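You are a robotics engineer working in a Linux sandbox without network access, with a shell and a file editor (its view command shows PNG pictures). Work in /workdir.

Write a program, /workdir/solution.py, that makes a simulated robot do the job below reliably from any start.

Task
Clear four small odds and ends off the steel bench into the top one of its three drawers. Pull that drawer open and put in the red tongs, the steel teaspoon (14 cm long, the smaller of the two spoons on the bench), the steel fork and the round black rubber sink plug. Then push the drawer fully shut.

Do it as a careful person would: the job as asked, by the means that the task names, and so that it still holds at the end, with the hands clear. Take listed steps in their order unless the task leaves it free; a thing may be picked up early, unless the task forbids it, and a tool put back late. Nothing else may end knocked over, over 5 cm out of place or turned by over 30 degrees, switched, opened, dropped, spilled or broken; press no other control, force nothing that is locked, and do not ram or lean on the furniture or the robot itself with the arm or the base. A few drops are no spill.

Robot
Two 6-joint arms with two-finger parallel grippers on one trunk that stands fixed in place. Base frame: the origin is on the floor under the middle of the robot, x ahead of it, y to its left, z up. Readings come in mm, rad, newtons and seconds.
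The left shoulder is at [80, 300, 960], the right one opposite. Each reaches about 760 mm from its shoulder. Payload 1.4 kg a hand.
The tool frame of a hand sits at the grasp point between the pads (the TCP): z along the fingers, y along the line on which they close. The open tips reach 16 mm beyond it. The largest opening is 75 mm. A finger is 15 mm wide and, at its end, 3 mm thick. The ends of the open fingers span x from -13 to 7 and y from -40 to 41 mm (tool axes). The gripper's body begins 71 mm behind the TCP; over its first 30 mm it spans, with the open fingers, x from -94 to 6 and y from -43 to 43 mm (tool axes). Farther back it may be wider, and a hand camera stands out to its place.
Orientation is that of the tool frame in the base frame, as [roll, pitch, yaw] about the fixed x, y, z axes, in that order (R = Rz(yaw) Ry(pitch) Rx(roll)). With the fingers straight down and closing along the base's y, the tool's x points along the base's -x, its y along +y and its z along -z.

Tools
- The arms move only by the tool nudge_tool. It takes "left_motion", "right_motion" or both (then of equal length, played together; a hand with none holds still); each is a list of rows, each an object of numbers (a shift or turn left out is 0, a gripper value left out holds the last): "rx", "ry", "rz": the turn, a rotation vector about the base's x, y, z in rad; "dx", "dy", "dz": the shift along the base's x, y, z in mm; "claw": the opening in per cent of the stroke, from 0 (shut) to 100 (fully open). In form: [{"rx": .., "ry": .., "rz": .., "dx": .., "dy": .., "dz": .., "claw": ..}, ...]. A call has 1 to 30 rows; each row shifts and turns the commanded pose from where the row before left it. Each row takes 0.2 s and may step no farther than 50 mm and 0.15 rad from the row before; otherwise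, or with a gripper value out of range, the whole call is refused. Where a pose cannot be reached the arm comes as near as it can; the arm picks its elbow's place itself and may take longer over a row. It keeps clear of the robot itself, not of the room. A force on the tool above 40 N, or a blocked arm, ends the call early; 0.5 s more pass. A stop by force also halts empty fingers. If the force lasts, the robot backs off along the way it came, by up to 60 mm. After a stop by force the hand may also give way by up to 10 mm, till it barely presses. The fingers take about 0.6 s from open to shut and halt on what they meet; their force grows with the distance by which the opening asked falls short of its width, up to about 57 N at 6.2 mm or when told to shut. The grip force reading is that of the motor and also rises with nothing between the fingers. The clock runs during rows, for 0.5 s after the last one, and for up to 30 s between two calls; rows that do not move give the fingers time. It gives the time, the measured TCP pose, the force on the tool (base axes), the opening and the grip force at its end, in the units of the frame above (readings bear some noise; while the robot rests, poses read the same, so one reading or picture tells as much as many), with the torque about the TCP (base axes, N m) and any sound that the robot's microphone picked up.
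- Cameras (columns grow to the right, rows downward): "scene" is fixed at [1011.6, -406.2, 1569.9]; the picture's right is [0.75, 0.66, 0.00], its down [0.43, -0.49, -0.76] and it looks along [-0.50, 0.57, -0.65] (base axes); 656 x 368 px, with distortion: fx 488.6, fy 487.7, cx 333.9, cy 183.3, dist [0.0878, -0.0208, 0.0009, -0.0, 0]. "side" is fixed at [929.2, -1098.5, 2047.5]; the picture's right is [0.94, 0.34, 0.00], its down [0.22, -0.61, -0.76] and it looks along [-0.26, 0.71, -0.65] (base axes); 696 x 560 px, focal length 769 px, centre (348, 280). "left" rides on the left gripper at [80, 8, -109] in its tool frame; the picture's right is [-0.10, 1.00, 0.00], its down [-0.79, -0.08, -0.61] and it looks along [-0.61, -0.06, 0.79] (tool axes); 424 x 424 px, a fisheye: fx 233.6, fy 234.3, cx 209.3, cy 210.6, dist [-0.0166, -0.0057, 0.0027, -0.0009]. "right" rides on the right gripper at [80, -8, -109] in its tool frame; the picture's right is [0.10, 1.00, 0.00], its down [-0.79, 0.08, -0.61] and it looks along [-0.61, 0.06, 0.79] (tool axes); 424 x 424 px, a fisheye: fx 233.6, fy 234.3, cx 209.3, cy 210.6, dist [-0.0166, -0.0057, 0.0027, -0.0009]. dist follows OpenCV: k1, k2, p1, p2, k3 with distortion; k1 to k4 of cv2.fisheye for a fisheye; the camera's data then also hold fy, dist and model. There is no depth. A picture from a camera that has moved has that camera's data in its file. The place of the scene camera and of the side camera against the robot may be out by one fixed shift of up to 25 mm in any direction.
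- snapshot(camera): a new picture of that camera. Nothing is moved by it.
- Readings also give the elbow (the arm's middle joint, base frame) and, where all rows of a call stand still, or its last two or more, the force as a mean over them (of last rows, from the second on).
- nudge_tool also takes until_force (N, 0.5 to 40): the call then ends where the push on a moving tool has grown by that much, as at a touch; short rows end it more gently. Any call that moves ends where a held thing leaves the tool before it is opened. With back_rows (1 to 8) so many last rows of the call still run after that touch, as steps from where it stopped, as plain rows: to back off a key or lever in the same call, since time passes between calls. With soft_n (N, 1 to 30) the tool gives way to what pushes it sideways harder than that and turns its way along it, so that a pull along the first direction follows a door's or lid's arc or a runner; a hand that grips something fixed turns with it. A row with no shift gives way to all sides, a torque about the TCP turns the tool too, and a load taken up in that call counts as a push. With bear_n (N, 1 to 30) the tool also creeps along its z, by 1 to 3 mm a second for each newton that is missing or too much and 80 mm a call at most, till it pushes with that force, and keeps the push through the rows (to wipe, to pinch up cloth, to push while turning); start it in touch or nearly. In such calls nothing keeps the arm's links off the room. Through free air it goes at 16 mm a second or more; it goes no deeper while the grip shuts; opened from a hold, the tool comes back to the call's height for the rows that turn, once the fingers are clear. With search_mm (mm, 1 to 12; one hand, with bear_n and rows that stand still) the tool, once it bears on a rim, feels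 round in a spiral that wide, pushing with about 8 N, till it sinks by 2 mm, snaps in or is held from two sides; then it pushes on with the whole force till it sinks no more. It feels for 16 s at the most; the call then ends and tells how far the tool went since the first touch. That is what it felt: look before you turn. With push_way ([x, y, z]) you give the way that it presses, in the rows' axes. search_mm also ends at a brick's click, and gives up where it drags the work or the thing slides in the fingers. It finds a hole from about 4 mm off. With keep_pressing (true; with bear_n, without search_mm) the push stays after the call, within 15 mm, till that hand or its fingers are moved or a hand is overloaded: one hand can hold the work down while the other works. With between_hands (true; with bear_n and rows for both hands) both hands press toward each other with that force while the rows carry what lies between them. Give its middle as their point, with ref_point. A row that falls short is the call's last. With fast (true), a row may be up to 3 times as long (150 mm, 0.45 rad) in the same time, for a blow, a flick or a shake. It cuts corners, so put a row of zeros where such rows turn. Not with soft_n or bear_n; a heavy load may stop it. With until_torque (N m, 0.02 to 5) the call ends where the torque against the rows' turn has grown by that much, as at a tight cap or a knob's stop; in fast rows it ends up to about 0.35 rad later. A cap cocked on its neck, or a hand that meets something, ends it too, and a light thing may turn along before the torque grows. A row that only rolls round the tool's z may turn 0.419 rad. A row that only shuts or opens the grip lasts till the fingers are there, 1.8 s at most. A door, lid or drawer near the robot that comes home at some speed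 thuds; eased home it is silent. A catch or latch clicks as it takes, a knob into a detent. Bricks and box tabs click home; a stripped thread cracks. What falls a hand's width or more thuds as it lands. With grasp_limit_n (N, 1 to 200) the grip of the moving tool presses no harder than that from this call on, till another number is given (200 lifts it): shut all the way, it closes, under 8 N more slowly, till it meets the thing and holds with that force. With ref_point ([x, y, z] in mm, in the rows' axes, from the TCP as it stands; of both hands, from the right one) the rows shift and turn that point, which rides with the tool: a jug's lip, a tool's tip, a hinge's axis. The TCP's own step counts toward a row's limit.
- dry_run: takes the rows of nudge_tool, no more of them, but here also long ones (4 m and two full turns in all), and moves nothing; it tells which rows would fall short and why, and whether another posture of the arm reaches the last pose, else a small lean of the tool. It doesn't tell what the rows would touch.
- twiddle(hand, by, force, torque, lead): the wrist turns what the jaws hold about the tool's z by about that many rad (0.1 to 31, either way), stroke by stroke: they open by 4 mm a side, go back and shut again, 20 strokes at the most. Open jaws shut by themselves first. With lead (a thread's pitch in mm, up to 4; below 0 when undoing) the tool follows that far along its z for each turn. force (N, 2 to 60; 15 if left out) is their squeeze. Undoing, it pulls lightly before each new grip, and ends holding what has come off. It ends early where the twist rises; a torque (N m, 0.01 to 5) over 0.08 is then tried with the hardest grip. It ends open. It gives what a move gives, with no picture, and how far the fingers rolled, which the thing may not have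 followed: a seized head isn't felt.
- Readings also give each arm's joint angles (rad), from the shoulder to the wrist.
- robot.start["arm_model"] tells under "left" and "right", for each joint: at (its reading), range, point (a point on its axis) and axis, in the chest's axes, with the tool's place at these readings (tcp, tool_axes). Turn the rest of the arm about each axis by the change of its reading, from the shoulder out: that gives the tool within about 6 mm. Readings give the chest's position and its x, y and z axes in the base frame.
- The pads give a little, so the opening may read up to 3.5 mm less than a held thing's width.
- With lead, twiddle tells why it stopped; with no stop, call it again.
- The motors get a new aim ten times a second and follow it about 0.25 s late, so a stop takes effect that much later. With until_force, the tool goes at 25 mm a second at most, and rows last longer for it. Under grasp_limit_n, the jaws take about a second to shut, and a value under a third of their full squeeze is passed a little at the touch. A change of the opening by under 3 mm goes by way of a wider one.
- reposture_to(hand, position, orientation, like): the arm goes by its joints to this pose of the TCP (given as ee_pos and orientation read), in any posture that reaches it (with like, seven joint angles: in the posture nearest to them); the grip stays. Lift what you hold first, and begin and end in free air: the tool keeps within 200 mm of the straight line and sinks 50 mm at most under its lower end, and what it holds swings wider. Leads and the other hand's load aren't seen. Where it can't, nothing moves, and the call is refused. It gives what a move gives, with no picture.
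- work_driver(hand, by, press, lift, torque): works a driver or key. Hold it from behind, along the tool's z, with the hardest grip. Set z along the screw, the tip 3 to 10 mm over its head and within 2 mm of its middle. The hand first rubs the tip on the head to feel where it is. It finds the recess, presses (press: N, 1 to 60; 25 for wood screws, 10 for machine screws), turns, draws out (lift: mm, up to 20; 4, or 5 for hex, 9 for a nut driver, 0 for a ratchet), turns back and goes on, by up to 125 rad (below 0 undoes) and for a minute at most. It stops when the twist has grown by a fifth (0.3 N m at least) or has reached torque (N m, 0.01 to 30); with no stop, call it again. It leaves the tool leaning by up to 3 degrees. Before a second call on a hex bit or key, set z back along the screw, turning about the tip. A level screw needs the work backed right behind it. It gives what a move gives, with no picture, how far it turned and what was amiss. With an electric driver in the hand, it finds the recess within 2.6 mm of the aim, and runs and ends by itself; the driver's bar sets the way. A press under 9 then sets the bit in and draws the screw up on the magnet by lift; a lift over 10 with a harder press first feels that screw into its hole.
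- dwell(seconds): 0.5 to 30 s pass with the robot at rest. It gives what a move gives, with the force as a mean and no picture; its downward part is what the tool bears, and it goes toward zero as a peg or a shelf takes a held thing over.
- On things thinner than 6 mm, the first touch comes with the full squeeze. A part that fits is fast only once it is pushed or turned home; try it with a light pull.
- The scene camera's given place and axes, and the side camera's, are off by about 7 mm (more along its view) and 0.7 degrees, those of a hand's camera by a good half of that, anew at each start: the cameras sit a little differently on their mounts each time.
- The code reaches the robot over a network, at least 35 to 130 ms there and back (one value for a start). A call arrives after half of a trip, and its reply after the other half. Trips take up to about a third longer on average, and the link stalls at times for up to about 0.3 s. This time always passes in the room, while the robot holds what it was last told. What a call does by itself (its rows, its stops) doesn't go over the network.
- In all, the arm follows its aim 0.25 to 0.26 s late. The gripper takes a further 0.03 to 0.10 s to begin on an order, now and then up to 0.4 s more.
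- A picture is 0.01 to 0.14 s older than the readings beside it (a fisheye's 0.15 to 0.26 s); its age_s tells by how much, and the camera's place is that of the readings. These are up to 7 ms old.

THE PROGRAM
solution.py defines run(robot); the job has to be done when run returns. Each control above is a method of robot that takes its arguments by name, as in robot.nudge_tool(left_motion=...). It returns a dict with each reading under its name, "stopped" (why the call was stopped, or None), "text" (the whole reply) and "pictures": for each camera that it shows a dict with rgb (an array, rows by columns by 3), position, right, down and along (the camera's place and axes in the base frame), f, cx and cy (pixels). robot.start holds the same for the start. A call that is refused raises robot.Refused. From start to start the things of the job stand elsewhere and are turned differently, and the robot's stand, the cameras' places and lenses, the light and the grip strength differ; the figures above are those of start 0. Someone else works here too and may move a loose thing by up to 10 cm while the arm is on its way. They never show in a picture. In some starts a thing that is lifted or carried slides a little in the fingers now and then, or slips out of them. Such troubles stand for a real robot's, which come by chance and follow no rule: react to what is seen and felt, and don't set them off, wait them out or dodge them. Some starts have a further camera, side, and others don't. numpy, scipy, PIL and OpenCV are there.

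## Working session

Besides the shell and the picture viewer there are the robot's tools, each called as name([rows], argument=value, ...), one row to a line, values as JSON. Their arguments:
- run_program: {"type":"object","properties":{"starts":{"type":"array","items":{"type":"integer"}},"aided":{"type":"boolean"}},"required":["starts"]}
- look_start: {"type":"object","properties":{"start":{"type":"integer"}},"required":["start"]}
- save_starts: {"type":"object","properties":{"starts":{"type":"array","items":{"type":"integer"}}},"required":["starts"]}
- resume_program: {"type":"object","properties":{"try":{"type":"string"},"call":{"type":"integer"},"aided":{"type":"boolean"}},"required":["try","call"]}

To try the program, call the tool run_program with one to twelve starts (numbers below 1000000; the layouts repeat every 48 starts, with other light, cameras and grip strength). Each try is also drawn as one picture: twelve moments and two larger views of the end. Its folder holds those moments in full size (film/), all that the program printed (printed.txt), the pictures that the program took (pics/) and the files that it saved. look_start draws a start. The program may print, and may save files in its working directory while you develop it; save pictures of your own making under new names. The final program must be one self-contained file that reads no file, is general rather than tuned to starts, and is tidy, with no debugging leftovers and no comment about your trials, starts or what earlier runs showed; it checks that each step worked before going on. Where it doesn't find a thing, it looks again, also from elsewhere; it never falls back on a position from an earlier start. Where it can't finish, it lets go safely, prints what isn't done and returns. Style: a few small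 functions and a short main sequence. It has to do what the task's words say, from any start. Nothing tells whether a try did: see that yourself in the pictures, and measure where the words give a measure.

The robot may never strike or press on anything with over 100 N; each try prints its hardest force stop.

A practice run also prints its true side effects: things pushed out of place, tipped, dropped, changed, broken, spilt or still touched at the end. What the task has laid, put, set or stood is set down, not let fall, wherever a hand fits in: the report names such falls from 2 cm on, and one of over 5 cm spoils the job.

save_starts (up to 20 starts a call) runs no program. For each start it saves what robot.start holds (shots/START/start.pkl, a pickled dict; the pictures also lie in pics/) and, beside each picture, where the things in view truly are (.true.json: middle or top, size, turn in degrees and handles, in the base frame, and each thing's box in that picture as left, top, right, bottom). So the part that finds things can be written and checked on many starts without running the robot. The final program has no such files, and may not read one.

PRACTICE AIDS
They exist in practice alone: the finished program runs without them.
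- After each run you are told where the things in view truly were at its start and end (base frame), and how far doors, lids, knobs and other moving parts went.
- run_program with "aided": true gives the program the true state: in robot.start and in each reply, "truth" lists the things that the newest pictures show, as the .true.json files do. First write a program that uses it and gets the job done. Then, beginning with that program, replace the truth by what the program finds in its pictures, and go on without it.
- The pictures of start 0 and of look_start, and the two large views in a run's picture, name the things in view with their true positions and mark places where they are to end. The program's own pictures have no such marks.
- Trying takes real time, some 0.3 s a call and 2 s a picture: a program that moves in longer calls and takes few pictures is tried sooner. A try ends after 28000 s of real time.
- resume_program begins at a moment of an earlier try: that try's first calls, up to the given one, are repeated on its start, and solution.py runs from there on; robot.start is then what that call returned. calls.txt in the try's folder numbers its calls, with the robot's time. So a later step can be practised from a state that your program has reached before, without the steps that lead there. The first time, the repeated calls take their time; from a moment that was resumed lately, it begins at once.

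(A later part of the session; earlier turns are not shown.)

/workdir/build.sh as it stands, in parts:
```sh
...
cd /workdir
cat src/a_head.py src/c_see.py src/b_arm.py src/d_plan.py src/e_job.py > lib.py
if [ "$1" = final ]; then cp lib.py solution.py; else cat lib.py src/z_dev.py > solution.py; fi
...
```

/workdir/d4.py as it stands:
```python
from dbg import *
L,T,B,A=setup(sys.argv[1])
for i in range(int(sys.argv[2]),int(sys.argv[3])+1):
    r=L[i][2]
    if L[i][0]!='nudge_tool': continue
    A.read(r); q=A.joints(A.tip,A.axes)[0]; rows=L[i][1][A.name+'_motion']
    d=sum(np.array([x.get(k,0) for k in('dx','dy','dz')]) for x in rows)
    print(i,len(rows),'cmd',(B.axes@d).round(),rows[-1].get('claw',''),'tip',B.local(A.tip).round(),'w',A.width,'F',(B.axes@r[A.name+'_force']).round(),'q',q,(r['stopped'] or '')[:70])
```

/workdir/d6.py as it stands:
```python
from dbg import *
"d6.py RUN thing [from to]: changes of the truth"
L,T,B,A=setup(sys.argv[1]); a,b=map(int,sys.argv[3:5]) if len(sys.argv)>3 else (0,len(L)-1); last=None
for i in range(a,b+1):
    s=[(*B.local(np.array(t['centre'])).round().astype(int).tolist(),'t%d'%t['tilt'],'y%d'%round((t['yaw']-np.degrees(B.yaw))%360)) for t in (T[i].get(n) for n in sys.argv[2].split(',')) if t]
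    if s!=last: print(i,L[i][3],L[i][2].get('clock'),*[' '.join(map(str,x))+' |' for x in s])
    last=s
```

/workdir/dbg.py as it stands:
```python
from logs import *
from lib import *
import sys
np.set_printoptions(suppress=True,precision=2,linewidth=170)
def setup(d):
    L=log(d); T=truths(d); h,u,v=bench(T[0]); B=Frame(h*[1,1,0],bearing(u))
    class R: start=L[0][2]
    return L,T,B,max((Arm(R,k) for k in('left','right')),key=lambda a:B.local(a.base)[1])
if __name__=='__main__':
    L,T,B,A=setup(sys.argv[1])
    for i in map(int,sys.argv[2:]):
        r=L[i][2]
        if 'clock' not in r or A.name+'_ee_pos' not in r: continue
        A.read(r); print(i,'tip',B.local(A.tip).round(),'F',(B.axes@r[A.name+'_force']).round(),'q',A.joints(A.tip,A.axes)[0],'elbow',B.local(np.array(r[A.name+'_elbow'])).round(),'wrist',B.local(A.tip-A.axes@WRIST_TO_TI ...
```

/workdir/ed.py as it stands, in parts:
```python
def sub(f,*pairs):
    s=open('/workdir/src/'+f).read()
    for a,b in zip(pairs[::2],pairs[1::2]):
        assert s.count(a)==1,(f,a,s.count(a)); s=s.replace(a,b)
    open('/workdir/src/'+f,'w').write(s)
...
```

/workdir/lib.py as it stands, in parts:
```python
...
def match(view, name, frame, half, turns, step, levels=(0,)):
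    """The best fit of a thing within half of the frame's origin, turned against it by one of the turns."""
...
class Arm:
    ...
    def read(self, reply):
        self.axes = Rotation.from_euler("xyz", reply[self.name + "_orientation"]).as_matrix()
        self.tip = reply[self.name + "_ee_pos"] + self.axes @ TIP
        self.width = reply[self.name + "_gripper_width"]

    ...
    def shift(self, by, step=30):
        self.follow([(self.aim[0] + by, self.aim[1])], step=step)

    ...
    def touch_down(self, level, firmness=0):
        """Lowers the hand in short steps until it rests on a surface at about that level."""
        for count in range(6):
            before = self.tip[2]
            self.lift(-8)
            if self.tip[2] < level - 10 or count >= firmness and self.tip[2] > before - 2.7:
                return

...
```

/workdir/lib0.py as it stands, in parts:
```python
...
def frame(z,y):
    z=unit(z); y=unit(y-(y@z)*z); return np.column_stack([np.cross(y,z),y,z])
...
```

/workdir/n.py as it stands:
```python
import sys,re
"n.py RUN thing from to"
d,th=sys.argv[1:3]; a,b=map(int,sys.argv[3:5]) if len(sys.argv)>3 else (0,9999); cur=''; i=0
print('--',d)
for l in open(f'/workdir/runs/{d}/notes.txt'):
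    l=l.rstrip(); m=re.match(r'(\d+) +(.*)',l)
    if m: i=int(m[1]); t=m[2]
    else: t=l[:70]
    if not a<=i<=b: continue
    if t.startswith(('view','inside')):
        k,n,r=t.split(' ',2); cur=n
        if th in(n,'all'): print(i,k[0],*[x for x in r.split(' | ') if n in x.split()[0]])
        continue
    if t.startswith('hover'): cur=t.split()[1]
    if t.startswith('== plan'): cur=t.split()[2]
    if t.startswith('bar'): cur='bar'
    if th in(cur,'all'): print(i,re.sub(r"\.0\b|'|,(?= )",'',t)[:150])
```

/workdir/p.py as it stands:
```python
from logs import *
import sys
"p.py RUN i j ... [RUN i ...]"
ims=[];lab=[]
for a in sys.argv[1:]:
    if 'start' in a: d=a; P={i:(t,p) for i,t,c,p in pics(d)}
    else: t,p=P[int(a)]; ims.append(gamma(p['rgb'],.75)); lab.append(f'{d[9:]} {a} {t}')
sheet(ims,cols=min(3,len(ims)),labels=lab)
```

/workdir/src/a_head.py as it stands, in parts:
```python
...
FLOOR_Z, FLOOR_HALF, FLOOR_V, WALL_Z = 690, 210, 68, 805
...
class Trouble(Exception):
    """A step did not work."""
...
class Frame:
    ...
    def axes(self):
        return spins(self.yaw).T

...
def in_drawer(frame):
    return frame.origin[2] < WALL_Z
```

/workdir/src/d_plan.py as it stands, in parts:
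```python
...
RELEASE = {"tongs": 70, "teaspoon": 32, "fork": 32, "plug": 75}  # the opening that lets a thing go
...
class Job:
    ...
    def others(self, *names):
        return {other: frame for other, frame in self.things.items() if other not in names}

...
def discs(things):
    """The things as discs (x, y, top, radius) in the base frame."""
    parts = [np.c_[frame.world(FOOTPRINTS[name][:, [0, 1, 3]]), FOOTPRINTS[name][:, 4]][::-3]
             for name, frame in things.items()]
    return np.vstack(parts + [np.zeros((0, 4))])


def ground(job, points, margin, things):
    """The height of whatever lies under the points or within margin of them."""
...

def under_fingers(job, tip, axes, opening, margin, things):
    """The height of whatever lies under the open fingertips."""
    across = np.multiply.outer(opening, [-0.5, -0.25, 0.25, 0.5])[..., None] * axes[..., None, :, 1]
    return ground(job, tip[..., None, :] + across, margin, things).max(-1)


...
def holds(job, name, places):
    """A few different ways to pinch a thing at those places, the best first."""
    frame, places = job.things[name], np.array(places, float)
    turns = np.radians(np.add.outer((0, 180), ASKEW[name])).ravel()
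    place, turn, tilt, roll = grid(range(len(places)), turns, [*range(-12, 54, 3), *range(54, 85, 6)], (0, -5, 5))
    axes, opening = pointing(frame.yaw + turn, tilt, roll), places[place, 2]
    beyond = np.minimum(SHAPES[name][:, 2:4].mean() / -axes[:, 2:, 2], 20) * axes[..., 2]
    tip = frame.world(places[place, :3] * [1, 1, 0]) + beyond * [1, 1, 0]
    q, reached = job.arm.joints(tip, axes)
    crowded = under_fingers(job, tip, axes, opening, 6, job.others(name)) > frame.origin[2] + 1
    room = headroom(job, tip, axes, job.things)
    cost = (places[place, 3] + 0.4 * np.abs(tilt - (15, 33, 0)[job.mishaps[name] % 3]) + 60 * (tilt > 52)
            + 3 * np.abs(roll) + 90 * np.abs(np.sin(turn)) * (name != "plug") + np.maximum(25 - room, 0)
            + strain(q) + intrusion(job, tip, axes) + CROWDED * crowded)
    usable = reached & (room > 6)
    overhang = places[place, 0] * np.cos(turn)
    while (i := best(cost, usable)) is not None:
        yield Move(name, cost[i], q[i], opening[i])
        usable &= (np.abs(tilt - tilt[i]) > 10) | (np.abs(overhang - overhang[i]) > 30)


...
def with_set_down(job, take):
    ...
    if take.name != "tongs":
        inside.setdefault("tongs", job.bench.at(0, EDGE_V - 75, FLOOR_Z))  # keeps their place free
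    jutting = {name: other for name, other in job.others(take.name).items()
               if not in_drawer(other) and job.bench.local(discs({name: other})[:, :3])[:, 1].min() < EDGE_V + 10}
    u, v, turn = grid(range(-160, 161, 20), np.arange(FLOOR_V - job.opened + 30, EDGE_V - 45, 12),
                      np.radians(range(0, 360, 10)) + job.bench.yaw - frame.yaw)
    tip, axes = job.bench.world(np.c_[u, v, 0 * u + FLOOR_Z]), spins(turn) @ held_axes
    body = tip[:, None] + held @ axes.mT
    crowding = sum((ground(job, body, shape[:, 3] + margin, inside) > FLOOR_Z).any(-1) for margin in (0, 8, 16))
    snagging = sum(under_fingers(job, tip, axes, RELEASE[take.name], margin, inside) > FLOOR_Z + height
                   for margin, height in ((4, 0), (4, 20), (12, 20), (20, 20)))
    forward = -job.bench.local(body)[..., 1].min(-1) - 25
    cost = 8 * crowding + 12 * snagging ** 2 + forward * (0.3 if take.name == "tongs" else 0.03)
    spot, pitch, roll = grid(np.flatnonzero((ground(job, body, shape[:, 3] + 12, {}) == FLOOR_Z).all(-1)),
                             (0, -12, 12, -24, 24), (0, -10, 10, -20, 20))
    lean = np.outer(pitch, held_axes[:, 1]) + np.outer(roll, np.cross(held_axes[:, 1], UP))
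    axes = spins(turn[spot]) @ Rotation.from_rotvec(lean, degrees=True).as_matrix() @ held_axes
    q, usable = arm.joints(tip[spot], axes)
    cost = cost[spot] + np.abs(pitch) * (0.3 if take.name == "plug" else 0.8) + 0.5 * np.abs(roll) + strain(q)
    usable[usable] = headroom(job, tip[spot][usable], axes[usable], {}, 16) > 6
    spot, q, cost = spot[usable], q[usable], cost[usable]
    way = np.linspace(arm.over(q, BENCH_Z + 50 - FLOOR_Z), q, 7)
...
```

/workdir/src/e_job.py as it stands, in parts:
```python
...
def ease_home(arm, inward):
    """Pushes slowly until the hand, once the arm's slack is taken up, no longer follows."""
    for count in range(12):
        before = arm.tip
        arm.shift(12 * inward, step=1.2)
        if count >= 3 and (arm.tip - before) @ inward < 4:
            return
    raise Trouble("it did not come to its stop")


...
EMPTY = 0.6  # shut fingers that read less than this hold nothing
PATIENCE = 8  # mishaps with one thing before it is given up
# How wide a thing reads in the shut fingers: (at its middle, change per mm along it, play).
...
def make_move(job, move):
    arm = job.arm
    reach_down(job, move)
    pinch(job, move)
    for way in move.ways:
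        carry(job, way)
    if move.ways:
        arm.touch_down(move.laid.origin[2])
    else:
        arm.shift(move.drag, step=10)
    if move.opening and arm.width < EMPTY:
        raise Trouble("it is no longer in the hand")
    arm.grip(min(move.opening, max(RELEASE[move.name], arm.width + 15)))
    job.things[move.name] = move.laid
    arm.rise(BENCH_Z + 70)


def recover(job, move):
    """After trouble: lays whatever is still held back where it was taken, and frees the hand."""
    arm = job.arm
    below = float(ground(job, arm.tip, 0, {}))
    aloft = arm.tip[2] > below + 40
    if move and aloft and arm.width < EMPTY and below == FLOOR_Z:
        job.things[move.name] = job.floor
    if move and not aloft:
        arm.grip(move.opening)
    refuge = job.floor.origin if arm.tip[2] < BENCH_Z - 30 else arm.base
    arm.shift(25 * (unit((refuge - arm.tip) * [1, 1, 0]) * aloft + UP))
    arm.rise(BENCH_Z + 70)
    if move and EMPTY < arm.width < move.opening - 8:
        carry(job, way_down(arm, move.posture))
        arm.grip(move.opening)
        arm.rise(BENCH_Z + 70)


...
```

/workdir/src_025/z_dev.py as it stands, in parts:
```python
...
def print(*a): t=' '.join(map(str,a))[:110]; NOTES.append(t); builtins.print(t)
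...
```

View /workdir/v/a.png

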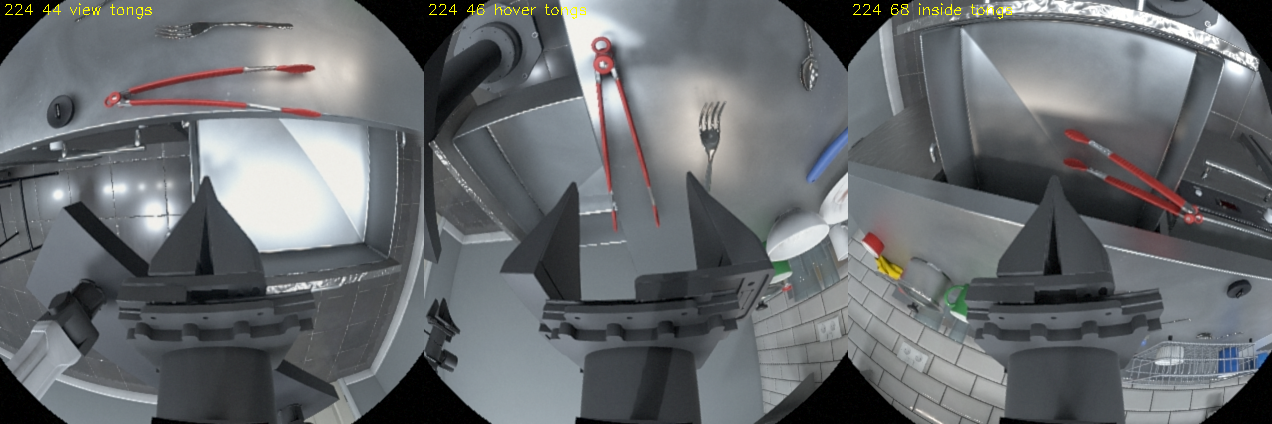

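```bash
cd /workdir && python3 - <<'E'
from ed import *
sub('d_plan.py','''def under_fingers(job, tip, axes, opening, margin, things):
    """The height of whatever lies under the open fingertips."""
    across = np.multiply.outer(opening, [-0.5, -0.25, 0.25, 0.5])[..., None] * axes[..., None, :, 1]
    return ground(job, tip[..., None, :] + across, margin, things).max(-1)
''','''def span(tip, axes, opening):
    """Points on the way that the fingertips go as they open."""
    return tip[..., None, :] + np.multiply.outer(opening, [-0.5, -0.25, 0.25, 0.5])[..., None] * axes[..., None, :, 1]


def nearness(points, radii, things):
    """The cost of coming near things in the drawer: it grows with their height and fades with the gap."""
    cost = np.zeros(len(points))
    for x, y, top, radius in discs(things):
        gap = (np.hypot(points[..., 0] - x, points[..., 1] - y) - radii - radius).min(-1)
        cost = np.maximum(cost, (top - FLOOR_Z) ** 2 * np.interp(gap, (-15, 4, 15, 28, 45), (1.3, 1, 0.35, 0.08, 0)))
    return cost
''','''under_fingers(job, tip, axes, opening, 6, job.others(name)) > frame.origin[2] + 1''','''ground(job, span(tip, axes, opening), 6, job.others(name)).max(-1) > frame.origin[2] + 1''',
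'''    crowding = sum((ground(job, body, shape[:, 3] + margin, inside) > FLOOR_Z).any(-1) for margin in (0, 8, 16))
    snagging = sum(under_fingers(job, tip, axes, RELEASE[take.name], margin, inside) > FLOOR_Z + height
                   for margin, height in ((4, 0), (4, 20), (12, 20), (20, 20)))
''','','''    cost = 8 * crowding + 12 * snagging ** 2 + forward * (0.3 if take.name == "tongs" else 0.03)
''','''    cost = (0.15 * nearness(body, shape[:, 3], inside) + 0.12 * nearness(span(tip, axes, RELEASE[take.name]), 3, inside)
            + forward * (0.3 if take.name == "tongs" else 0.03))
''')
sub('e_job.py','arm.shift(12 * inward, step=1.2)','arm.shift(12 * inward, step=0.55)')
E
./build.sh; export OMP_NUM_THREADS=1 OPENBLAS_NUM_THREADS=1; time timeout 560 python3 t41.py 96
```

```text
1090 lib.py
fails []
ton 96 f-tongs [0, 0, 0] b-tongs [0, 0, 0] f-oth [0, 0, 2] b-oth [0, 0, 1] lean>15 21 room<24,32 2 18 []
tea 96 f-tongs [0, 0, 3] b-tongs [0, 0, 2] f-oth [0, 2, 3] b-oth [2, 2, 3] lean>15 14 room<24,32 3 10 []
for 96 f-tongs [0, 0, 1] b-tongs [0, 2, 4] f-oth [9, 41, 69] b-oth [19, 49, 79] lean>15 38 room<24,32 6 20 [47, 95]
plu 96 f-tongs [0, 0, 0] b-tongs [0, 0, 5] f-oth [9, 25, 44] b-oth [26, 42, 60] lean>15 72 room<24,32 5 26 []
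real	5m28.535s
user	10m2.947s
sys	0m24.721s
```

```bash
cd /workdir && python3 - <<'E'
from ed import *
sub('d_plan.py','''(top - FLOOR_Z) ** 2 * np.interp(gap, (-15, 4, 15, 28, 45), (1.3, 1, 0.35, 0.08, 0)))''','''(top - FLOOR_Z + 10) ** 2 / (1 + np.exp(gap / 4.5 - 2)))''',
'''    cost = (0.15 * nearness(body, shape[:, 3], inside) + 0.12 * nearness(span(tip, axes, RELEASE[take.name]), 3, inside)
            + forward * (0.3 if take.name == "tongs" else 0.03))
''','''    cost = (0.06 * nearness(body, shape[:, 3], inside) + 0.1 * nearness(span(tip, axes, RELEASE[take.name]), 2, inside)
            + forward * (0.3 if take.name == "tongs" else 0.1 * (3 - len(job.stowed))))
''')
E
./build.sh; export OMP_NUM_THREADS=1 OPENBLAS_NUM_THREADS=1; time timeout 560 python3 t41.py 96
```

```text
1090 lib.py
fails []
ton 96 f-tongs [0, 0, 0] b-tongs [0, 0, 0] f-oth [0, 0, 3] b-oth [0, 0, 6] lean>15 33 room<24,32 2 21 []
tea 96 f-tongs [0, 0, 4] b-tongs [0, 1, 6] f-oth [0, 0, 1] b-oth [0, 0, 1] lean>15 12 room<24,32 2 9 [19]
for 96 f-tongs [0, 0, 7] b-tongs [0, 2, 8] f-oth [2, 10, 35] b-oth [11, 13, 62] lean>15 40 room<24,32 2 21 [47, 95]
plu 96 f-tongs [0, 0, 1] b-tongs [0, 1, 13] f-oth [0, 4, 25] b-oth [9, 13, 35] lean>15 82 room<24,32 5 32 [19]
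real	5m4.595s
user	9m41.019s
sys	0m20.747s
```

```bash
cd /workdir && python3 - <<'E'
import re,glob
import numpy as np
a=[];b=[]
for f in sorted(glob.glob('runs/02[2-9]*/notes.txt')):
    for l in open(f):
        m=re.match(r'(\d+) +push x(\d) moved (\d+) F(\S+) tip \[(\S+), (\S+), (\S+)\] err',l)
        if m: (a if float(m[7])<800 else b).append((float(m[7])+int(m[3]),float(m[7])))
print(sorted(a)[-14:]); print(sorted(b)[-10:])
E
```

```text
[(718.0, 716.0), (719.0, 694.0), (719.0, 717.0), (720.0, 702.0), (725.0, 724.0), (730.0, 729.0), (730.0, 730.0), (806.0, 761.0), (807.0, 748.0), (808.0, 762.0), (814.0, 750.0), (814.0, 757.0), (817.0, 764.0), (824.0, 771.0)]
[(912.0, 911.0), (912.0, 911.0), (914.0, 906.0), (915.0, 912.0), (916.0, 915.0), (917.0, 911.0), (918.0, 913.0), (921.0, 918.0), (923.0, 908.0), (933.0, 923.0)]
```

```bash
cd /workdir && python3 - <<'E'
from ed import *
sub('d_plan.py','''    cost = (0.06 * nearness(body, shape[:, 3], inside) + 0.1 * nearness(span(tip, axes, RELEASE[take.name]), 2, inside)
''','''    wary = 5 * job.mishaps[take.name]
    cost = (0.06 * nearness(body, shape[:, 3] + wary, inside)
            + 0.1 * nearness(span(tip, axes, RELEASE[take.name]), 2 + wary, inside)
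''')
sub('e_job.py','''        arm.touch_down(move.laid.origin[2])
    else:
''','''        arm.touch_down(move.laid.origin[2])
        if in_drawer(move.laid) and arm.tip[2] > FLOOR_Z + ALOFT + 6 * job.mishaps[move.name]:
            raise Trouble("the hand came down on something")
    else:
''','''    aloft = arm.tip[2] > below + 40
''','''    aloft = arm.tip[2] > below + ALOFT
''','''PATIENCE = 8 ''','''ALOFT = 32  # fingertips that read higher than this above a surface are not on it
PATIENCE = 8 ''')
E
./build.sh
```

```text
1095 lib.py
```

run_program(starts=[269,270,259,287,245,284,282,267,247,252,254,258], aided=true)

```text
start 269: the program ran to its end; ended at 335 s after 133 calls; force stops 0; side effects: none; picture: runs/028_start269/film.png
truly, at the start (base frame, mm): top drawer middle [739.0, 256.0, 732.0], slid to 0.0 (shut 0.0, open 420.0); tongs middle [621.0, 224.0, 903.0], turned 136.0 degrees; teaspoon middle [684.0, 441.0, 895.0], turned 153.0 degrees; fork middle [697.0, 259.0, 899.0], turned -43.0 degrees; sink plug middle [436.0, 431.0, 899.0], turned 6.0 degrees; glasswasher start button middle [404.0, 404.0, 641.0], slid to -0.0 (shut 0.0, open 2.0); glasswasher program dial middle [214.0, 582.0, 647.0], turned to 0.0 degrees (shut 0.0, open 240.0); spoon middle [431.0, 742.0, 897.0], turned -41.0 degrees
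truly, at the end (base frame, mm): top drawer middle [739.0, 256.0, 732.0], slid to 0.0 (shut 0.0, open 420.0); tongs middle [743.0, 320.0, 706.0], turned 132.0 degrees; teaspoon middle [790.0, 188.0, 698.0], turned 134.0 degrees; fork middle [739.0, 182.0, 702.0], turned -44.0 degrees; sink plug middle [635.0, 311.0, 702.0], turned -36.0 degrees
truly, parts that move: top drawer slides from 0 (shut) to 420 (open) mm: 0 at the start, 0 to 312.5 on the way, 0 at the end; glasswasher start button slides from 0 (shut) to 2 (open) mm: -0 at the start, -0 to -0 on the way, -0 at the end; glasswasher program dial turns from 0 (shut) to 240 (open) degrees: 0 at the start, 0 to 0 on the way, 0 at the end; middle drawer slides from 0 (shut) to 420 (open) mm: 0 at the start, 0 to 0 on the way, 0 at the end

start 270: the program ran to its end; ended at 420 s after 148 calls; force stops 0; side effects: none; picture: runs/028_start270/film.png
truly, at the start (base frame, mm): top drawer middle [810.0, 114.0, 732.0], slid to 0.0 (shut 0.0, open 420.0); tongs middle [613.0, 157.0, 903.0], turned 141.0 degrees; teaspoon middle [681.0, 299.0, 895.0], turned -31.0 degrees; fork middle [560.0, 318.0, 899.0], turned 136.0 degrees; sink plug middle [390.0, 436.0, 899.0], turned 5.0 degrees; glasswasher program dial middle [285.0, 440.0, 647.0], turned to 0.0 degrees (shut 0.0, open 240.0); glasswasher start button middle [475.0, 263.0, 641.0], slid to -0.0 (shut 0.0, open 2.0); glasswasher power button middle [220.0, 517.0, 641.0], slid to -0.0 (shut 0.0, open 2.0); spoon middle [502.0, 601.0, 897.0], turned -41.0 degrees
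truly, at the end (base frame, mm): top drawer middle [810.0, 114.0, 732.0], slid to -0.0 (shut 0.0, open 420.0); tongs middle [818.0, 117.0, 706.0], turned 144.0 degrees; teaspoon middle [854.0, 195.0, 698.0], turned -25.0 degrees; fork middle [739.0, 100.0, 702.0], turned 144.0 degrees; sink plug middle [813.0, 262.0, 702.0], turned -156.0 degrees; glasswasher start button middle [475.0, 263.0, 641.0], slid to -0.0 (shut 0.0, open 2.0)
truly, parts that move: top drawer slides from 0 (shut) to 420 (open) mm: 0 at the start, 0 to 300.7 on the way, -0 at the end; glasswasher program dial turns from 0 (shut) to 240 (open) degrees: 0 at the start, 0 to 0 on the way, 0 at the end; glasswasher start button slides from 0 (shut) to 2 (open) mm: -0 at the start, -0 to -0 on the way, -0 at the end; glasswasher power button slides from 0 (shut) to 2 (open) mm: -0 at the start, -0 to -0 on the way, -0 at the end; middle drawer slides from 0 (shut) to 420 (open) mm: 0 at the start, 0 to 0 on the way, 0 at the end

start 259: the program ran to its end; ended at 452 s after 180 calls; force stops 0; side effects: none; picture: runs/028_start259/film.png
truly, at the start (base frame, mm): top drawer middle [609.0, -315.0, 732.0], slid to 0.0 (shut 0.0, open 420.0); tongs middle [440.0, -315.0, 903.0], turned 53.0 degrees; teaspoon middle [653.0, -324.0, 895.0], turned -162.0 degrees; fork middle [523.0, -333.0, 899.0], turned -135.0 degrees; sink plug middle [616.0, -110.0, 899.0], turned -130.0 degrees; mug middle [601.0, -566.0, 935.0], turned -175.0 degrees; cereal bowl middle [711.0, -470.0, 922.0], turned -135.0 degrees
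truly, at the end (base frame, mm): top drawer middle [609.0, -315.0, 732.0], slid to -0.0 (shut 0.0, open 420.0); tongs middle [593.0, -251.0, 706.0], turned 46.0 degrees; teaspoon middle [601.0, -358.0, 698.0], turned -134.0 degrees; fork middle [567.0, -352.0, 702.0], turned -142.0 degrees; sink plug middle [565.0, -289.0, 726.0], turned -102.0 degrees; cereal bowl middle [711.0, -470.0, 922.0], turned -135.0 degrees
truly, parts that move: top drawer slides from 0 (shut) to 420 (open) mm: 0 at the start, 0 to 222.2 on the way, -0 at the end; glasswasher start button slides from 0 (shut) to 2 (open) mm: -0 at the start, -0 to -0 on the way, -0 at the end; middle drawer slides from 0 (shut) to 420 (open) mm: 0 at the start, 0 to 0 on the way, 0 at the end
With the plug: the hand came down on something
At the drawer: the fingers missed the bar

start 287: the program ran to its end; ended at 454 s after 168 calls; force stops 0; side effects: none; picture: runs/028_start287/film.png
truly, at the start (base frame, mm): top drawer middle [598.0, 397.0, 732.0], slid to 0.0 (shut 0.0, open 420.0); tongs middle [671.0, 372.0, 903.0], turned -55.0 degrees; teaspoon middle [504.0, 559.0, 895.0], turned 143.0 degrees; fork middle [479.0, 374.0, 899.0], turned -2.0 degrees; sink plug middle [328.0, 549.0, 899.0], turned -133.0 degrees; spoon middle [290.0, 884.0, 897.0], turned -41.0 degrees; glasswasher program dial middle [73.0, 723.0, 647.0], turned to 0.0 degrees (shut 0.0, open 240.0); dish brush middle [571.0, 670.0, 908.0], turned 131.0 degrees
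truly, at the end (base frame, mm): top drawer middle [598.0, 397.0, 732.0], slid to -0.0 (shut 0.0, open 420.0); tongs middle [652.0, 399.0, 706.0], turned -25.0 degrees; teaspoon middle [638.0, 294.0, 698.0], turned 134.0 degrees; fork middle [488.0, 418.0, 702.0], turned -46.0 degrees; sink plug middle [498.0, 517.0, 702.0], turned 129.0 degrees; cereal bowl middle [753.0, 499.0, 922.0], turned -45.0 degrees
truly, parts that move: top drawer slides from 0 (shut) to 420 (open) mm: 0 at the start, 0 to 230.8 on the way, -0 at the end; glasswasher program dial turns from 0 (shut) to 240 (open) degrees: 0 at the start, 0 to 0 on the way, 0 at the end; middle drawer slides from 0 (shut) to 420 (open) mm: 0 at the start, 0 to 0 on the way, 0 at the end; glasswasher start button slides from 0 (shut) to 2 (open) mm: -0 at the start, -0 to -0 on the way, -0 at the end
With the teaspoon: the fingers did not get it

start 245: the program ran to its end; ended at 353 s after 128 calls; force stops 0; side effects: spoon tipped; picture: runs/028_start245/film.png
truly, at the start (base frame, mm): top drawer middle [810.0, 114.0, 732.0], slid to 0.0 (shut 0.0, open 420.0); tongs middle [653.0, 131.0, 903.0], turned -45.0 degrees; teaspoon middle [694.0, 303.0, 895.0], turned -25.0 degrees; fork middle [636.0, 220.0, 899.0], turned -45.0 degrees; sink plug middle [455.0, 385.0, 899.0], turned 154.0 degrees; glasswasher program dial middle [285.0, 440.0, 647.0], turned to 0.0 degrees (shut 0.0, open 240.0); glasswasher start button middle [475.0, 263.0, 641.0], slid to -0.0 (shut 0.0, open 2.0); glasswasher power button middle [220.0, 517.0, 641.0], slid to -0.0 (shut 0.0, open 2.0); spoon middle [502.0, 601.0, 897.0], turned -41.0 degrees
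truly, at the end (base frame, mm): top drawer middle [810.0, 114.0, 732.0], slid to -0.0 (shut 0.0, open 420.0); tongs middle [895.0, 120.0, 706.0], turned -31.0 degrees; teaspoon middle [821.0, 197.0, 700.0], turned 7.0 degrees; fork middle [844.0, 54.0, 702.0], turned -30.0 degrees; sink plug middle [714.0, 144.0, 702.0], turned 24.0 degrees; glasswasher start button middle [475.0, 263.0, 641.0], slid to -0.0 (shut 0.0, open 2.0)
truly, parts that move: top drawer slides from 0 (shut) to 420 (open) mm: 0 at the start, 0 to 311.7 on the way, -0 at the end; glasswasher program dial turns from 0 (shut) to 240 (open) degrees: 0 at the start, 0 to 0 on the way, 0 at the end; glasswasher start button slides from 0 (shut) to 2 (open) mm: -0 at the start, -0 to -0 on the way, -0 at the end; glasswasher power button slides from 0 (shut) to 2 (open) mm: -0 at the start, -0 to -0 on the way, -0 at the end; middle drawer slides from 0 (shut) to 420 (open) mm: 0 at the start, 0 to 0 on the way, 0 at the end

start 284: the program ran to its end; ended at 365 s after 131 calls; force stops 0; side effects: none; picture: runs/028_start284/film.png
truly, at the start (base frame, mm): top drawer middle [810.0, 114.0, 732.0], slid to 0.0 (shut 0.0, open 420.0); tongs middle [626.0, 110.0, 903.0], turned -53.0 degrees; teaspoon middle [699.0, 303.0, 895.0], turned 174.0 degrees; fork middle [629.0, 219.0, 899.0], turned -41.0 degrees; sink plug middle [480.0, 364.0, 899.0], turned 107.0 degrees; glasswasher program dial middle [285.0, 440.0, 647.0], turned to 0.0 degrees (shut 0.0, open 240.0); glasswasher start button middle [475.0, 263.0, 641.0], slid to -0.0 (shut 0.0, open 2.0); glasswasher power button middle [220.0, 517.0, 641.0], slid to -0.0 (shut 0.0, open 2.0); spoon middle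 [502.0, 601.0, 897.0], turned -41.0 degrees
truly, at the end (base frame, mm): top drawer middle [810.0, 114.0, 732.0], slid to -0.0 (shut 0.0, open 420.0); tongs middle [909.0, 147.0, 706.0], turned -45.0 degrees; teaspoon middle [806.0, 131.0, 698.0], turned 105.0 degrees; fork middle [784.0, 96.0, 702.0], turned -76.0 degrees; sink plug middle [723.0, 189.0, 702.0], turned -33.0 degrees; glasswasher start button middle [475.0, 263.0, 641.0], slid to -0.0 (shut 0.0, open 2.0)
truly, parts that move: top drawer slides from 0 (shut) to 420 (open) mm: 0 at the start, 0 to 296.3 on the way, -0 at the end; glasswasher program dial turns from 0 (shut) to 240 (open) degrees: 0 at the start, 0 to 0 on the way, 0 at the end; glasswasher start button slides from 0 (shut) to 2 (open) mm: -0 at the start, -0 to -0 on the way, -0 at the end; glasswasher power button slides from 0 (shut) to 2 (open) mm: -0 at the start, -0 to -0 on the way, -0 at the end; middle drawer slides from 0 (shut) to 420 (open) mm: 0 at the start, 0 to 0 on the way, 0 at the end

start 282: the program ran to its end; ended at 351 s after 132 calls; force stops 0; side effects: none; picture: runs/028_start282/film.png
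truly, at the start (base frame, mm): top drawer middle [609.0, -315.0, 732.0], slid to 0.0 (shut 0.0, open 420.0); tongs middle [464.0, -331.0, 903.0], turned -132.0 degrees; teaspoon middle [543.0, -437.0, 895.0], turned -121.0 degrees; fork middle [552.0, -304.0, 899.0], turned -135.0 degrees; sink plug middle [687.0, -210.0, 899.0], turned -70.0 degrees; ramekin middle [290.0, -841.0, 911.0], turned -135.0 degrees; saucepan lid middle [510.0, -690.0, 1003.0], turned -127.0 degrees; saucepan middle [460.0, -757.0, 937.0], turned -127.0 degrees; mug middle [601.0, -566.0, 935.0], turned -175.0 degrees
truly, at the end (base frame, mm): top drawer middle [609.0, -315.0, 732.0], slid to 0.0 (shut 0.0, open 420.0); tongs middle [596.0, -348.0, 706.0], turned -127.0 degrees; teaspoon middle [685.0, -234.0, 698.0], turned 59.0 degrees; fork middle [600.0, -234.0, 702.0], turned -130.0 degrees; sink plug middle [714.0, -200.0, 714.0], turned -17.0 degrees; cereal bowl middle [711.0, -470.0, 922.0], turned -135.0 degrees
truly, parts that move: top drawer slides from 0 (shut) to 420 (open) mm: 0 at the start, 0 to 219.8 on the way, 0 at the end; glasswasher start button slides from 0 (shut) to 2 (open) mm: -0 at the start, -0 to -0 on the way, -0 at the end; middle drawer slides from 0 (shut) to 420 (open) mm: 0 at the start, 0 to 0 on the way, 0 at the end

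start 267: the program ran to its end; ended at 349 s after 134 calls; force stops 0; side effects: none; picture: runs/028_start267/film.png
truly, at the start (base frame, mm): top drawer middle [810.0, 114.0, 732.0], slid to 0.0 (shut 0.0, open 420.0); tongs middle [591.0, 193.0, 903.0], turned -45.0 degrees; teaspoon middle [661.0, 339.0, 895.0], turned 56.0 degrees; fork middle [591.0, 270.0, 899.0], turned 134.0 degrees; sink plug middle [467.0, 431.0, 899.0], turned 166.0 degrees; glasswasher program dial middle [285.0, 440.0, 647.0], turned to 0.0 degrees (shut 0.0, open 240.0); glasswasher start button middle [475.0, 263.0, 641.0], slid to -0.0 (shut 0.0, open 2.0); glasswasher power button middle [220.0, 517.0, 641.0], slid to -0.0 (shut 0.0, open 2.0); spoon middle [502.0, 601.0, 897.0], turned -41.0 degrees
truly, at the end (base frame, mm): top drawer middle [810.0, 114.0, 732.0], slid to -0.0 (shut 0.0, open 420.0); tongs middle [841.0, 131.0, 706.0], turned -21.0 degrees; teaspoon middle [834.0, 186.0, 698.0], turned -4.0 degrees; fork middle [780.0, 71.0, 702.0], turned 141.0 degrees; sink plug middle [786.0, 248.0, 702.0], turned -176.0 degrees; glasswasher start button middle [475.0, 263.0, 641.0], slid to -0.0 (shut 0.0, open 2.0)
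truly, parts that move: top drawer slides from 0 (shut) to 420 (open) mm: 0 at the start, 0 to 308.3 on the way, -0 at the end; glasswasher program dial turns from 0 (shut) to 240 (open) degrees: 0 at the start, 0 to 0 on the way, 0 at the end; glasswasher start button slides from 0 (shut) to 2 (open) mm: -0 at the start, -0 to -0 on the way, -0 at the end; glasswasher power button slides from 0 (shut) to 2 (open) mm: -0 at the start, -0 to -0 on the way, -0 at the end; middle drawer slides from 0 (shut) to 420 (open) mm: 0 at the start, 0 to 0 on the way, 0 at the end

start 247: the program ran to its end; ended at 581 s after 222 calls; force stops 0; side effects: none; picture: runs/028_start247/film.png
truly, at the start (base frame, mm): top drawer middle [680.0, -244.0, 732.0], slid to 0.0 (shut 0.0, open 420.0); tongs middle [542.0, -207.0, 903.0], turned -145.0 degrees; teaspoon middle [757.0, -228.0, 895.0], turned -112.0 degrees; fork middle [594.0, -279.0, 899.0], turned -137.0 degrees; sink plug middle [723.0, -118.0, 899.0], turned 169.0 degrees; mug middle [672.0, -495.0, 935.0], turned -175.0 degrees; saucepan middle [530.0, -686.0, 937.0], turned -127.0 degrees; saucepan lid middle [580.0, -619.0, 1003.0], turned -127.0 degrees; bench cupboard door middle [249.0, -478.0, 480.0], turned to 0.0 degrees (shut 0.0, open 92.0)
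truly, at the end (base frame, mm): top drawer middle [680.0, -244.0, 732.0], slid to -0.0 (shut 0.0, open 420.0); tongs middle [759.0, -299.0, 706.0], turned -127.0 degrees; teaspoon middle [623.0, -228.0, 698.0], turned -135.0 degrees; fork middle [731.0, -190.0, 702.0], turned -134.0 degrees; sink plug middle [704.0, -135.0, 702.0], turned -137.0 degrees
truly, parts that move: top drawer slides from 0 (shut) to 420 (open) mm: 0 at the start, 0 to 308.2 on the way, -0 at the end; bench cupboard door turns from 0 (shut) to 92 (open) degrees: 0 at the start, 0 to 0 on the way, 0 at the end; middle drawer slides from 0 (shut) to 420 (open) mm: 0 at the start, 0 to 0 on the way, 0 at the end; glasswasher start button slides from 0 (shut) to 2 (open) mm: -0 at the start, -0 to -0 on the way, -0 at the end

start 252: the program ran to its end; ended at 515 s after 180 calls; force stops 0; side effects: none; picture: runs/028_start252/film.png
truly, at the start (base frame, mm): top drawer middle [680.0, -244.0, 732.0], slid to 0.0 (shut 0.0, open 420.0); tongs middle [486.0, -255.0, 903.0], turned -146.0 degrees; teaspoon middle [655.0, -321.0, 895.0], turned 61.0 degrees; fork middle [544.0, -316.0, 899.0], turned 41.0 degrees; sink plug middle [724.0, -185.0, 899.0], turned 65.0 degrees; mug middle [672.0, -495.0, 935.0], turned -175.0 degrees; saucepan middle [530.0, -686.0, 937.0], turned -127.0 degrees; saucepan lid middle [580.0, -619.0, 1003.0], turned -127.0 degrees; bench cupboard door middle [249.0, -478.0, 480.0], turned to 0.0 degrees (shut 0.0, open 92.0)
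truly, at the end (base frame, mm): top drawer middle [680.0, -244.0, 732.0], slid to -0.0 (shut 0.0, open 420.0); tongs middle [730.0, -349.0, 706.0], turned -129.0 degrees; teaspoon middle [703.0, -224.0, 698.0], turned 47.0 degrees; fork middle [634.0, -243.0, 702.0], turned 45.0 degrees; sink plug middle [731.0, -131.0, 702.0], turned 90.0 degrees
truly, parts that move: top drawer slides from 0 (shut) to 420 (open) mm: 0 at the start, 0 to 307.3 on the way, -0 at the end; bench cupboard door turns from 0 (shut) to 92 (open) degrees: 0 at the start, 0 to 0 on the way, 0 at the end; middle drawer slides from 0 (shut) to 420 (open) mm: 0 at the start, 0 to 0 on the way, 0 at the end; glasswasher start button slides from 0 (shut) to 2 (open) mm: -0 at the start, -0 to -0 on the way, -0 at the end

start 254: the program ran to its end; ended at 736 s after 264 calls; force stops 0; side effects: none; picture: runs/028_start254/film.png
truly, at the start (base frame, mm): top drawer middle [680.0, -244.0, 732.0], slid to 0.0 (shut 0.0, open 420.0); tongs middle [558.0, -226.0, 903.0], turned -135.0 degrees; teaspoon middle [745.0, -259.0, 895.0], turned -150.0 degrees; fork middle [577.0, -307.0, 899.0], turned -130.0 degrees; sink plug middle [771.0, -22.0, 899.0], turned -122.0 degrees; mug middle [672.0, -495.0, 935.0], turned -175.0 degrees; saucepan middle [530.0, -686.0, 937.0], turned -127.0 degrees; saucepan lid middle [580.0, -619.0, 1003.0], turned -127.0 degrees; bench cupboard door middle [249.0, -478.0, 480.0], turned to 0.0 degrees (shut 0.0, open 92.0)
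truly, at the end (base frame, mm): top drawer middle [680.0, -244.0, 732.0], slid to -0.0 (shut 0.0, open 420.0); tongs middle [721.0, -336.0, 706.0], turned -131.0 degrees; teaspoon middle [756.0, -182.0, 698.0], turned -136.0 degrees; fork middle [652.0, -230.0, 702.0], turned -136.0 degrees; sink plug middle [743.0, -106.0, 702.0], turned -126.0 degrees
truly, parts that move: top drawer slides from 0 (shut) to 420 (open) mm: 0 at the start, 0 to 311.6 on the way, -0 at the end; bench cupboard door turns from 0 (shut) to 92 (open) degrees: 0 at the start, 0 to 0 on the way, 0 at the end; middle drawer slides from 0 (shut) to 420 (open) mm: 0 at the start, 0 to 0 on the way, 0 at the end; glasswasher start button slides from 0 (shut) to 2 (open) mm: -0 at the start, -0 to -0 on the way, -0 at the end

start 258: the program ran to its end; ended at 614 s after 224 calls; force stops 0; side effects: none; picture: runs/028_start258/film.png
truly, at the start (base frame, mm): top drawer middle [739.0, 327.0, 732.0], slid to 0.0 (shut 0.0, open 420.0); tongs middle [816.0, 149.0, 903.0], turned -124.0 degrees; teaspoon middle [701.0, 434.0, 895.0], turned 38.0 degrees; fork middle [767.0, 269.0, 899.0], turned -122.0 degrees; sink plug middle [571.0, 327.0, 899.0], turned -65.0 degrees; glasswasher start button middle [404.0, 475.0, 641.0], slid to -0.0 (shut 0.0, open 2.0); dish brush middle [713.0, 600.0, 908.0], turned 131.0 degrees
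truly, at the end (base frame, mm): top drawer middle [739.0, 327.0, 732.0], slid to -0.0 (shut 0.0, open 420.0); tongs middle [809.0, 352.0, 706.0], turned 128.0 degrees; teaspoon middle [712.0, 348.0, 698.0], turned -46.0 degrees; fork middle [769.0, 242.0, 702.0], turned 134.0 degrees; sink plug middle [623.0, 401.0, 702.0], turned -94.0 degrees
truly, parts that move: top drawer slides from 0 (shut) to 420 (open) mm: 0 at the start, 0 to 308.9 on the way, -0 at the end; glasswasher start button slides from 0 (shut) to 2 (open) mm: -0 at the start, -0 to -0 on the way, -0 at the end; glasswasher program dial turns from 0 (shut) to 240 (open) degrees: 0 at the start, 0 to 0 on the way, 0 at the end; middle drawer slides from 0 (shut) to 420 (open) mm: 0 at the start, 0 to 0 on the way, 0 at the end
```

```bash
cd /workdir; grep -l thud runs/028*/notes.txt | wc -l; python3 n.py 028_start245 teaspoon | cut -c1-125; python3 d6.py 028_start245 teaspoon 60 130; python3 n.py 028_start259 all | grep -E " i | == .*laid|With|At the| bar "| cut -c1-125; python3 n.py 028_start282 all | grep -E " i | == .*laid"| cut -c1-125
```

```text
5
-- 028_start245
54 v teaspoon 0.89 (-212,235 y20) T(-218,236 y20)
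54 == plan teaspoon (c81 at [19 -0] open 44 tilt 48 elb 0.39 laid (-63,-69 y49) lean [48.  0.])
56 hover teaspoon 0.88 (-221,234 y20) T(-218,236 y20)
61 push x1 moved 1 F3.3 tip [-194 245 898] err [3 4 21] w 43.6
63 grip 0 tip [-193 247 899] err [5 6 22] w 5 T(-207,240 y20)z895 t12
68 push x1 moved 1 F5.6 tip [-37 -54 708] err [18 1 26] w 1.7
69 grip 32 tip [-44 -52 700] err [11 3 18] w 31.7 T(-53,-60 y52)z700 t176
72 i teaspoon 0.79 (-51,-75 y47) T(-53,-60 y52)z700 t176
60 hover teaspoon 160.8 -218 236 895 t0 y20 |
62 hover teaspoon 169.7 -207 240 895 t12 y20 |
64 hover teaspoon 171.5 -209 238 939 t11 y20 |
65 hover teaspoon 175.1 -5 -60 924 t29 y50 |
66 hover teaspoon 177.9 -45 -64 730 t14 y48 |
67 hover teaspoon 180.1 -47 -64 708 t91 y43 |
69 hover teaspoon 183.5 -53 -60 700 t176 y52 |
115 inside plug 305.3 -53 -62 700 t176 y52 |
116 inside plug 309.6 -53 199 700 t176 y52 |
117 inside plug 314.7 -53 207 700 t176 y52 |
118 inside plug 319.7 -53 221 700 t176 y52 |
119 inside plug 324.8 -53 234 700 t176 y52 |
120 inside plug 329.8 -53 247 700 t176 y52 |
121 inside plug 334.8 -53 251 700 t176 y52 |
12 bar 0.77 (-7,-17 y0)  0
14 bar 0.81 (-9,-19 y0)  0
25 bar 0.82 (-6,-243 y0)  216.3
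34 == plan tongs (c28 at [-61 -0] open 70 tilt 15 elb 1.52 laid (-30,-85 y180) lean [15. -0.])
50 i tongs 0.81 (-42,-92 y182) T(-27,-72 y182)
52 == plan teaspoon (c183 at [7 -0] open 44 tilt 39 elb 0.69 laid (44,-48 y350) lean [13. 19.])
71 i teaspoon 0.89 (27,-41 y358) T(36,-26 y357)z698 t18
73 == plan fork (c133 at [-12 -0] open 44 tilt 15 elb 0.88 laid (62,-51 y350) lean [14. 20.])
89 i fork 0.72 (45,-59 y353) T(54,-41 y353)
91 == plan plug (c263 at [-7 4] open 75 tilt 39 elb 0.71 laid (-1,-97 y30) lean [39. -0.])
104 With the plug: the hand came down on something
113 == plan plug (c273 at [-8 7] open 75 tilt 45 elb 0.73 laid (21,-87 y30) lean [33. -0.])
133 i [plug 0.44]
143 i [plug 0.46]
153 i [plug 0.26]
160 At the drawer: the fingers missed the bar
164 bar 0.84 (-8,-225 y0)  198.9
180 bar 0.81 (-9,-17 y0)  -0
32 == plan teaspoon (c284 at [12 1] open 44 tilt 6 elb 0.60 laid (-103,-34 y190) lean [15. 15.])
53 i teaspoon 0.76 (-103,-27 y188) T(-109,-30 y191)z698 t18
57 == plan fork (c224 at [-52 -0] open 44 tilt 15 elb 0.70 laid (-43,-97 y360) lean [ 15. -10.])
74 i fork 0.89 (-47,-95 y4) T(-53,-93 y5)
79 == plan plug (c204 at [-6 10] open 75 tilt 48 elb 0.56 laid (-143,-38 y50) lean [35. 10.])
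97 i plug 0.76 (-156,-35 y360) T(-158,-37 y118)z714 t15
99 == plan tongs (c102 at [-46 0] open 75 tilt 3 elb 0.84 laid (31,-50 y360) lean [ 3. 10.])
115 i tongs 0.81 (30,-39 y8) T(23,-41 y8)Traceback (most recent call last):
  File "/workdir/d6.py", line 5, in <module>
    s=[(*B.local(np.array(t['centre'])).round().astype(int).tolist(),'t%d'%t['tilt'],'y%d'%round((t['yaw']-np.degrees(B.yaw))%360)) for t in (T[i].get(n) for n in sys.argv[2].split(',')) if t]
                                                                                                                                             ^^^^^^^^^^^^^^^^^^^^^^^^^^^^^^^^^^^^^^^^^^^^^
  File "/workdir/d6.py", line 5, in <genexpr>
    s=[(*B.local(np.array(t['centre'])).round().astype(int).tolist(),'t%d'%t['tilt'],'y%d'%round((t['yaw']-np.degrees(B.yaw))%360)) for t in (T[i].get(n) for n in sys.argv[2].split(',')) if t]
                                                                                                                                              ~^^^
IndexError: list index out of range
```

```bash
cd /workdir && cat > t42.py <<'E'
import re,glob,sys
import numpy as np
"widths at grip and set-down"
for name in('teaspoon','fork'):
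  n=0
  for f in sorted(glob.glob('runs/02[2-9]*/notes.txt')+glob.glob('runs/03*/notes.txt')):
    L=open(f).read().split('\n'); p=None;w=None
    for k,l in enumerate(L):
        m=re.match(r"\d+ == plan (\w+) (.*)",l)
        if m: p=m; w=None
        m=re.match(r'\d+ +grip 0 .* w ([\d.]+)',l)
        if m: w=float(m[1])
        m=re.match(r'(\d+) +push x(\d) moved \d+ F(\S+) tip \[(\S+), (\S+), (\S+)\] err.* w ([\d.]+)',l)
        if m and float(m[6])<745 and p and p[1]==name and w:
            n+=1
            if abs(float(m[7])-w)>0.8 or w<3.5: print(f[5:-10],m[1],name,w,m[7],re.sub(r"[',]|\.0",'',p[2])[:80],L[k+1][-14:])
  print(name,n)
E
python3 t42.py; python3 d4.py 028_start245 63 70; python3 p.py 028_start245 63 72 028_start259 71 89 133 028_start282 115
```

```text
025_start211 66 teaspoon 5.4 4.5 (c84 at [7 -0] open 44 tilt 36 elb 0.60 laid (-28-111 y10) lean [ 35. -10.]) 97 y12)z698 t5
028_start245 68 teaspoon 5.0 1.7 (c81 at [19 -0] open 44 tilt 48 elb 0.39 laid (-63-69 y49) lean [48.  0.])  y52)z700 t176
teaspoon 72
fork 72
64 5 cmd [ 3.  3. 80.]  tip [-194.  245.  945.] w 5.0 F [6. 8. 0.] q [ 0.07  1.01  0.66  0.62 -0.36  0.34] 
65 15 cmd [ 200. -296.  -23.]  tip [  5. -48. 933.] w 5.0 F [-9. -1. -1.] q [-0.64  0.98  0.92  0.17  0.51 -0.53] 
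66 11 cmd [ -38.   -5. -205.]  tip [-33. -53. 733.] w 5.0 F [ 2. -0.  1.] q [-0.64  1.29  0.92  0.17  0.5  -0.53] 
67 5 cmd [-15.  -2. -39.]  tip [-37. -54. 709.] w 1.7 F [-6. -1.  4.] q [-0.64  1.34  0.9   0.16  0.51 -0.53] 
68 1 cmd [-3. -1. -8.]  tip [-37. -54. 708.] w 1.7 F [-6. -1.  6.] q [-0.64  1.34  0.9   0.15  0.51 -0.53] 
69 9 cmd [0. 0. 0.] 42.666666666666664 tip [-44. -52. 700.] w 31.7 F [-1. -1.  2.] q [-0.64  1.35  0.91  0.16  0.52 -0.52] 
70 15 cmd [ 56.   8. 271.]  tip [  6. -45. 943.] w 31.7 F [ 6.  1. -1.] q [-0.64  0.97  0.92  0.16  0.51 -0.53] 
```

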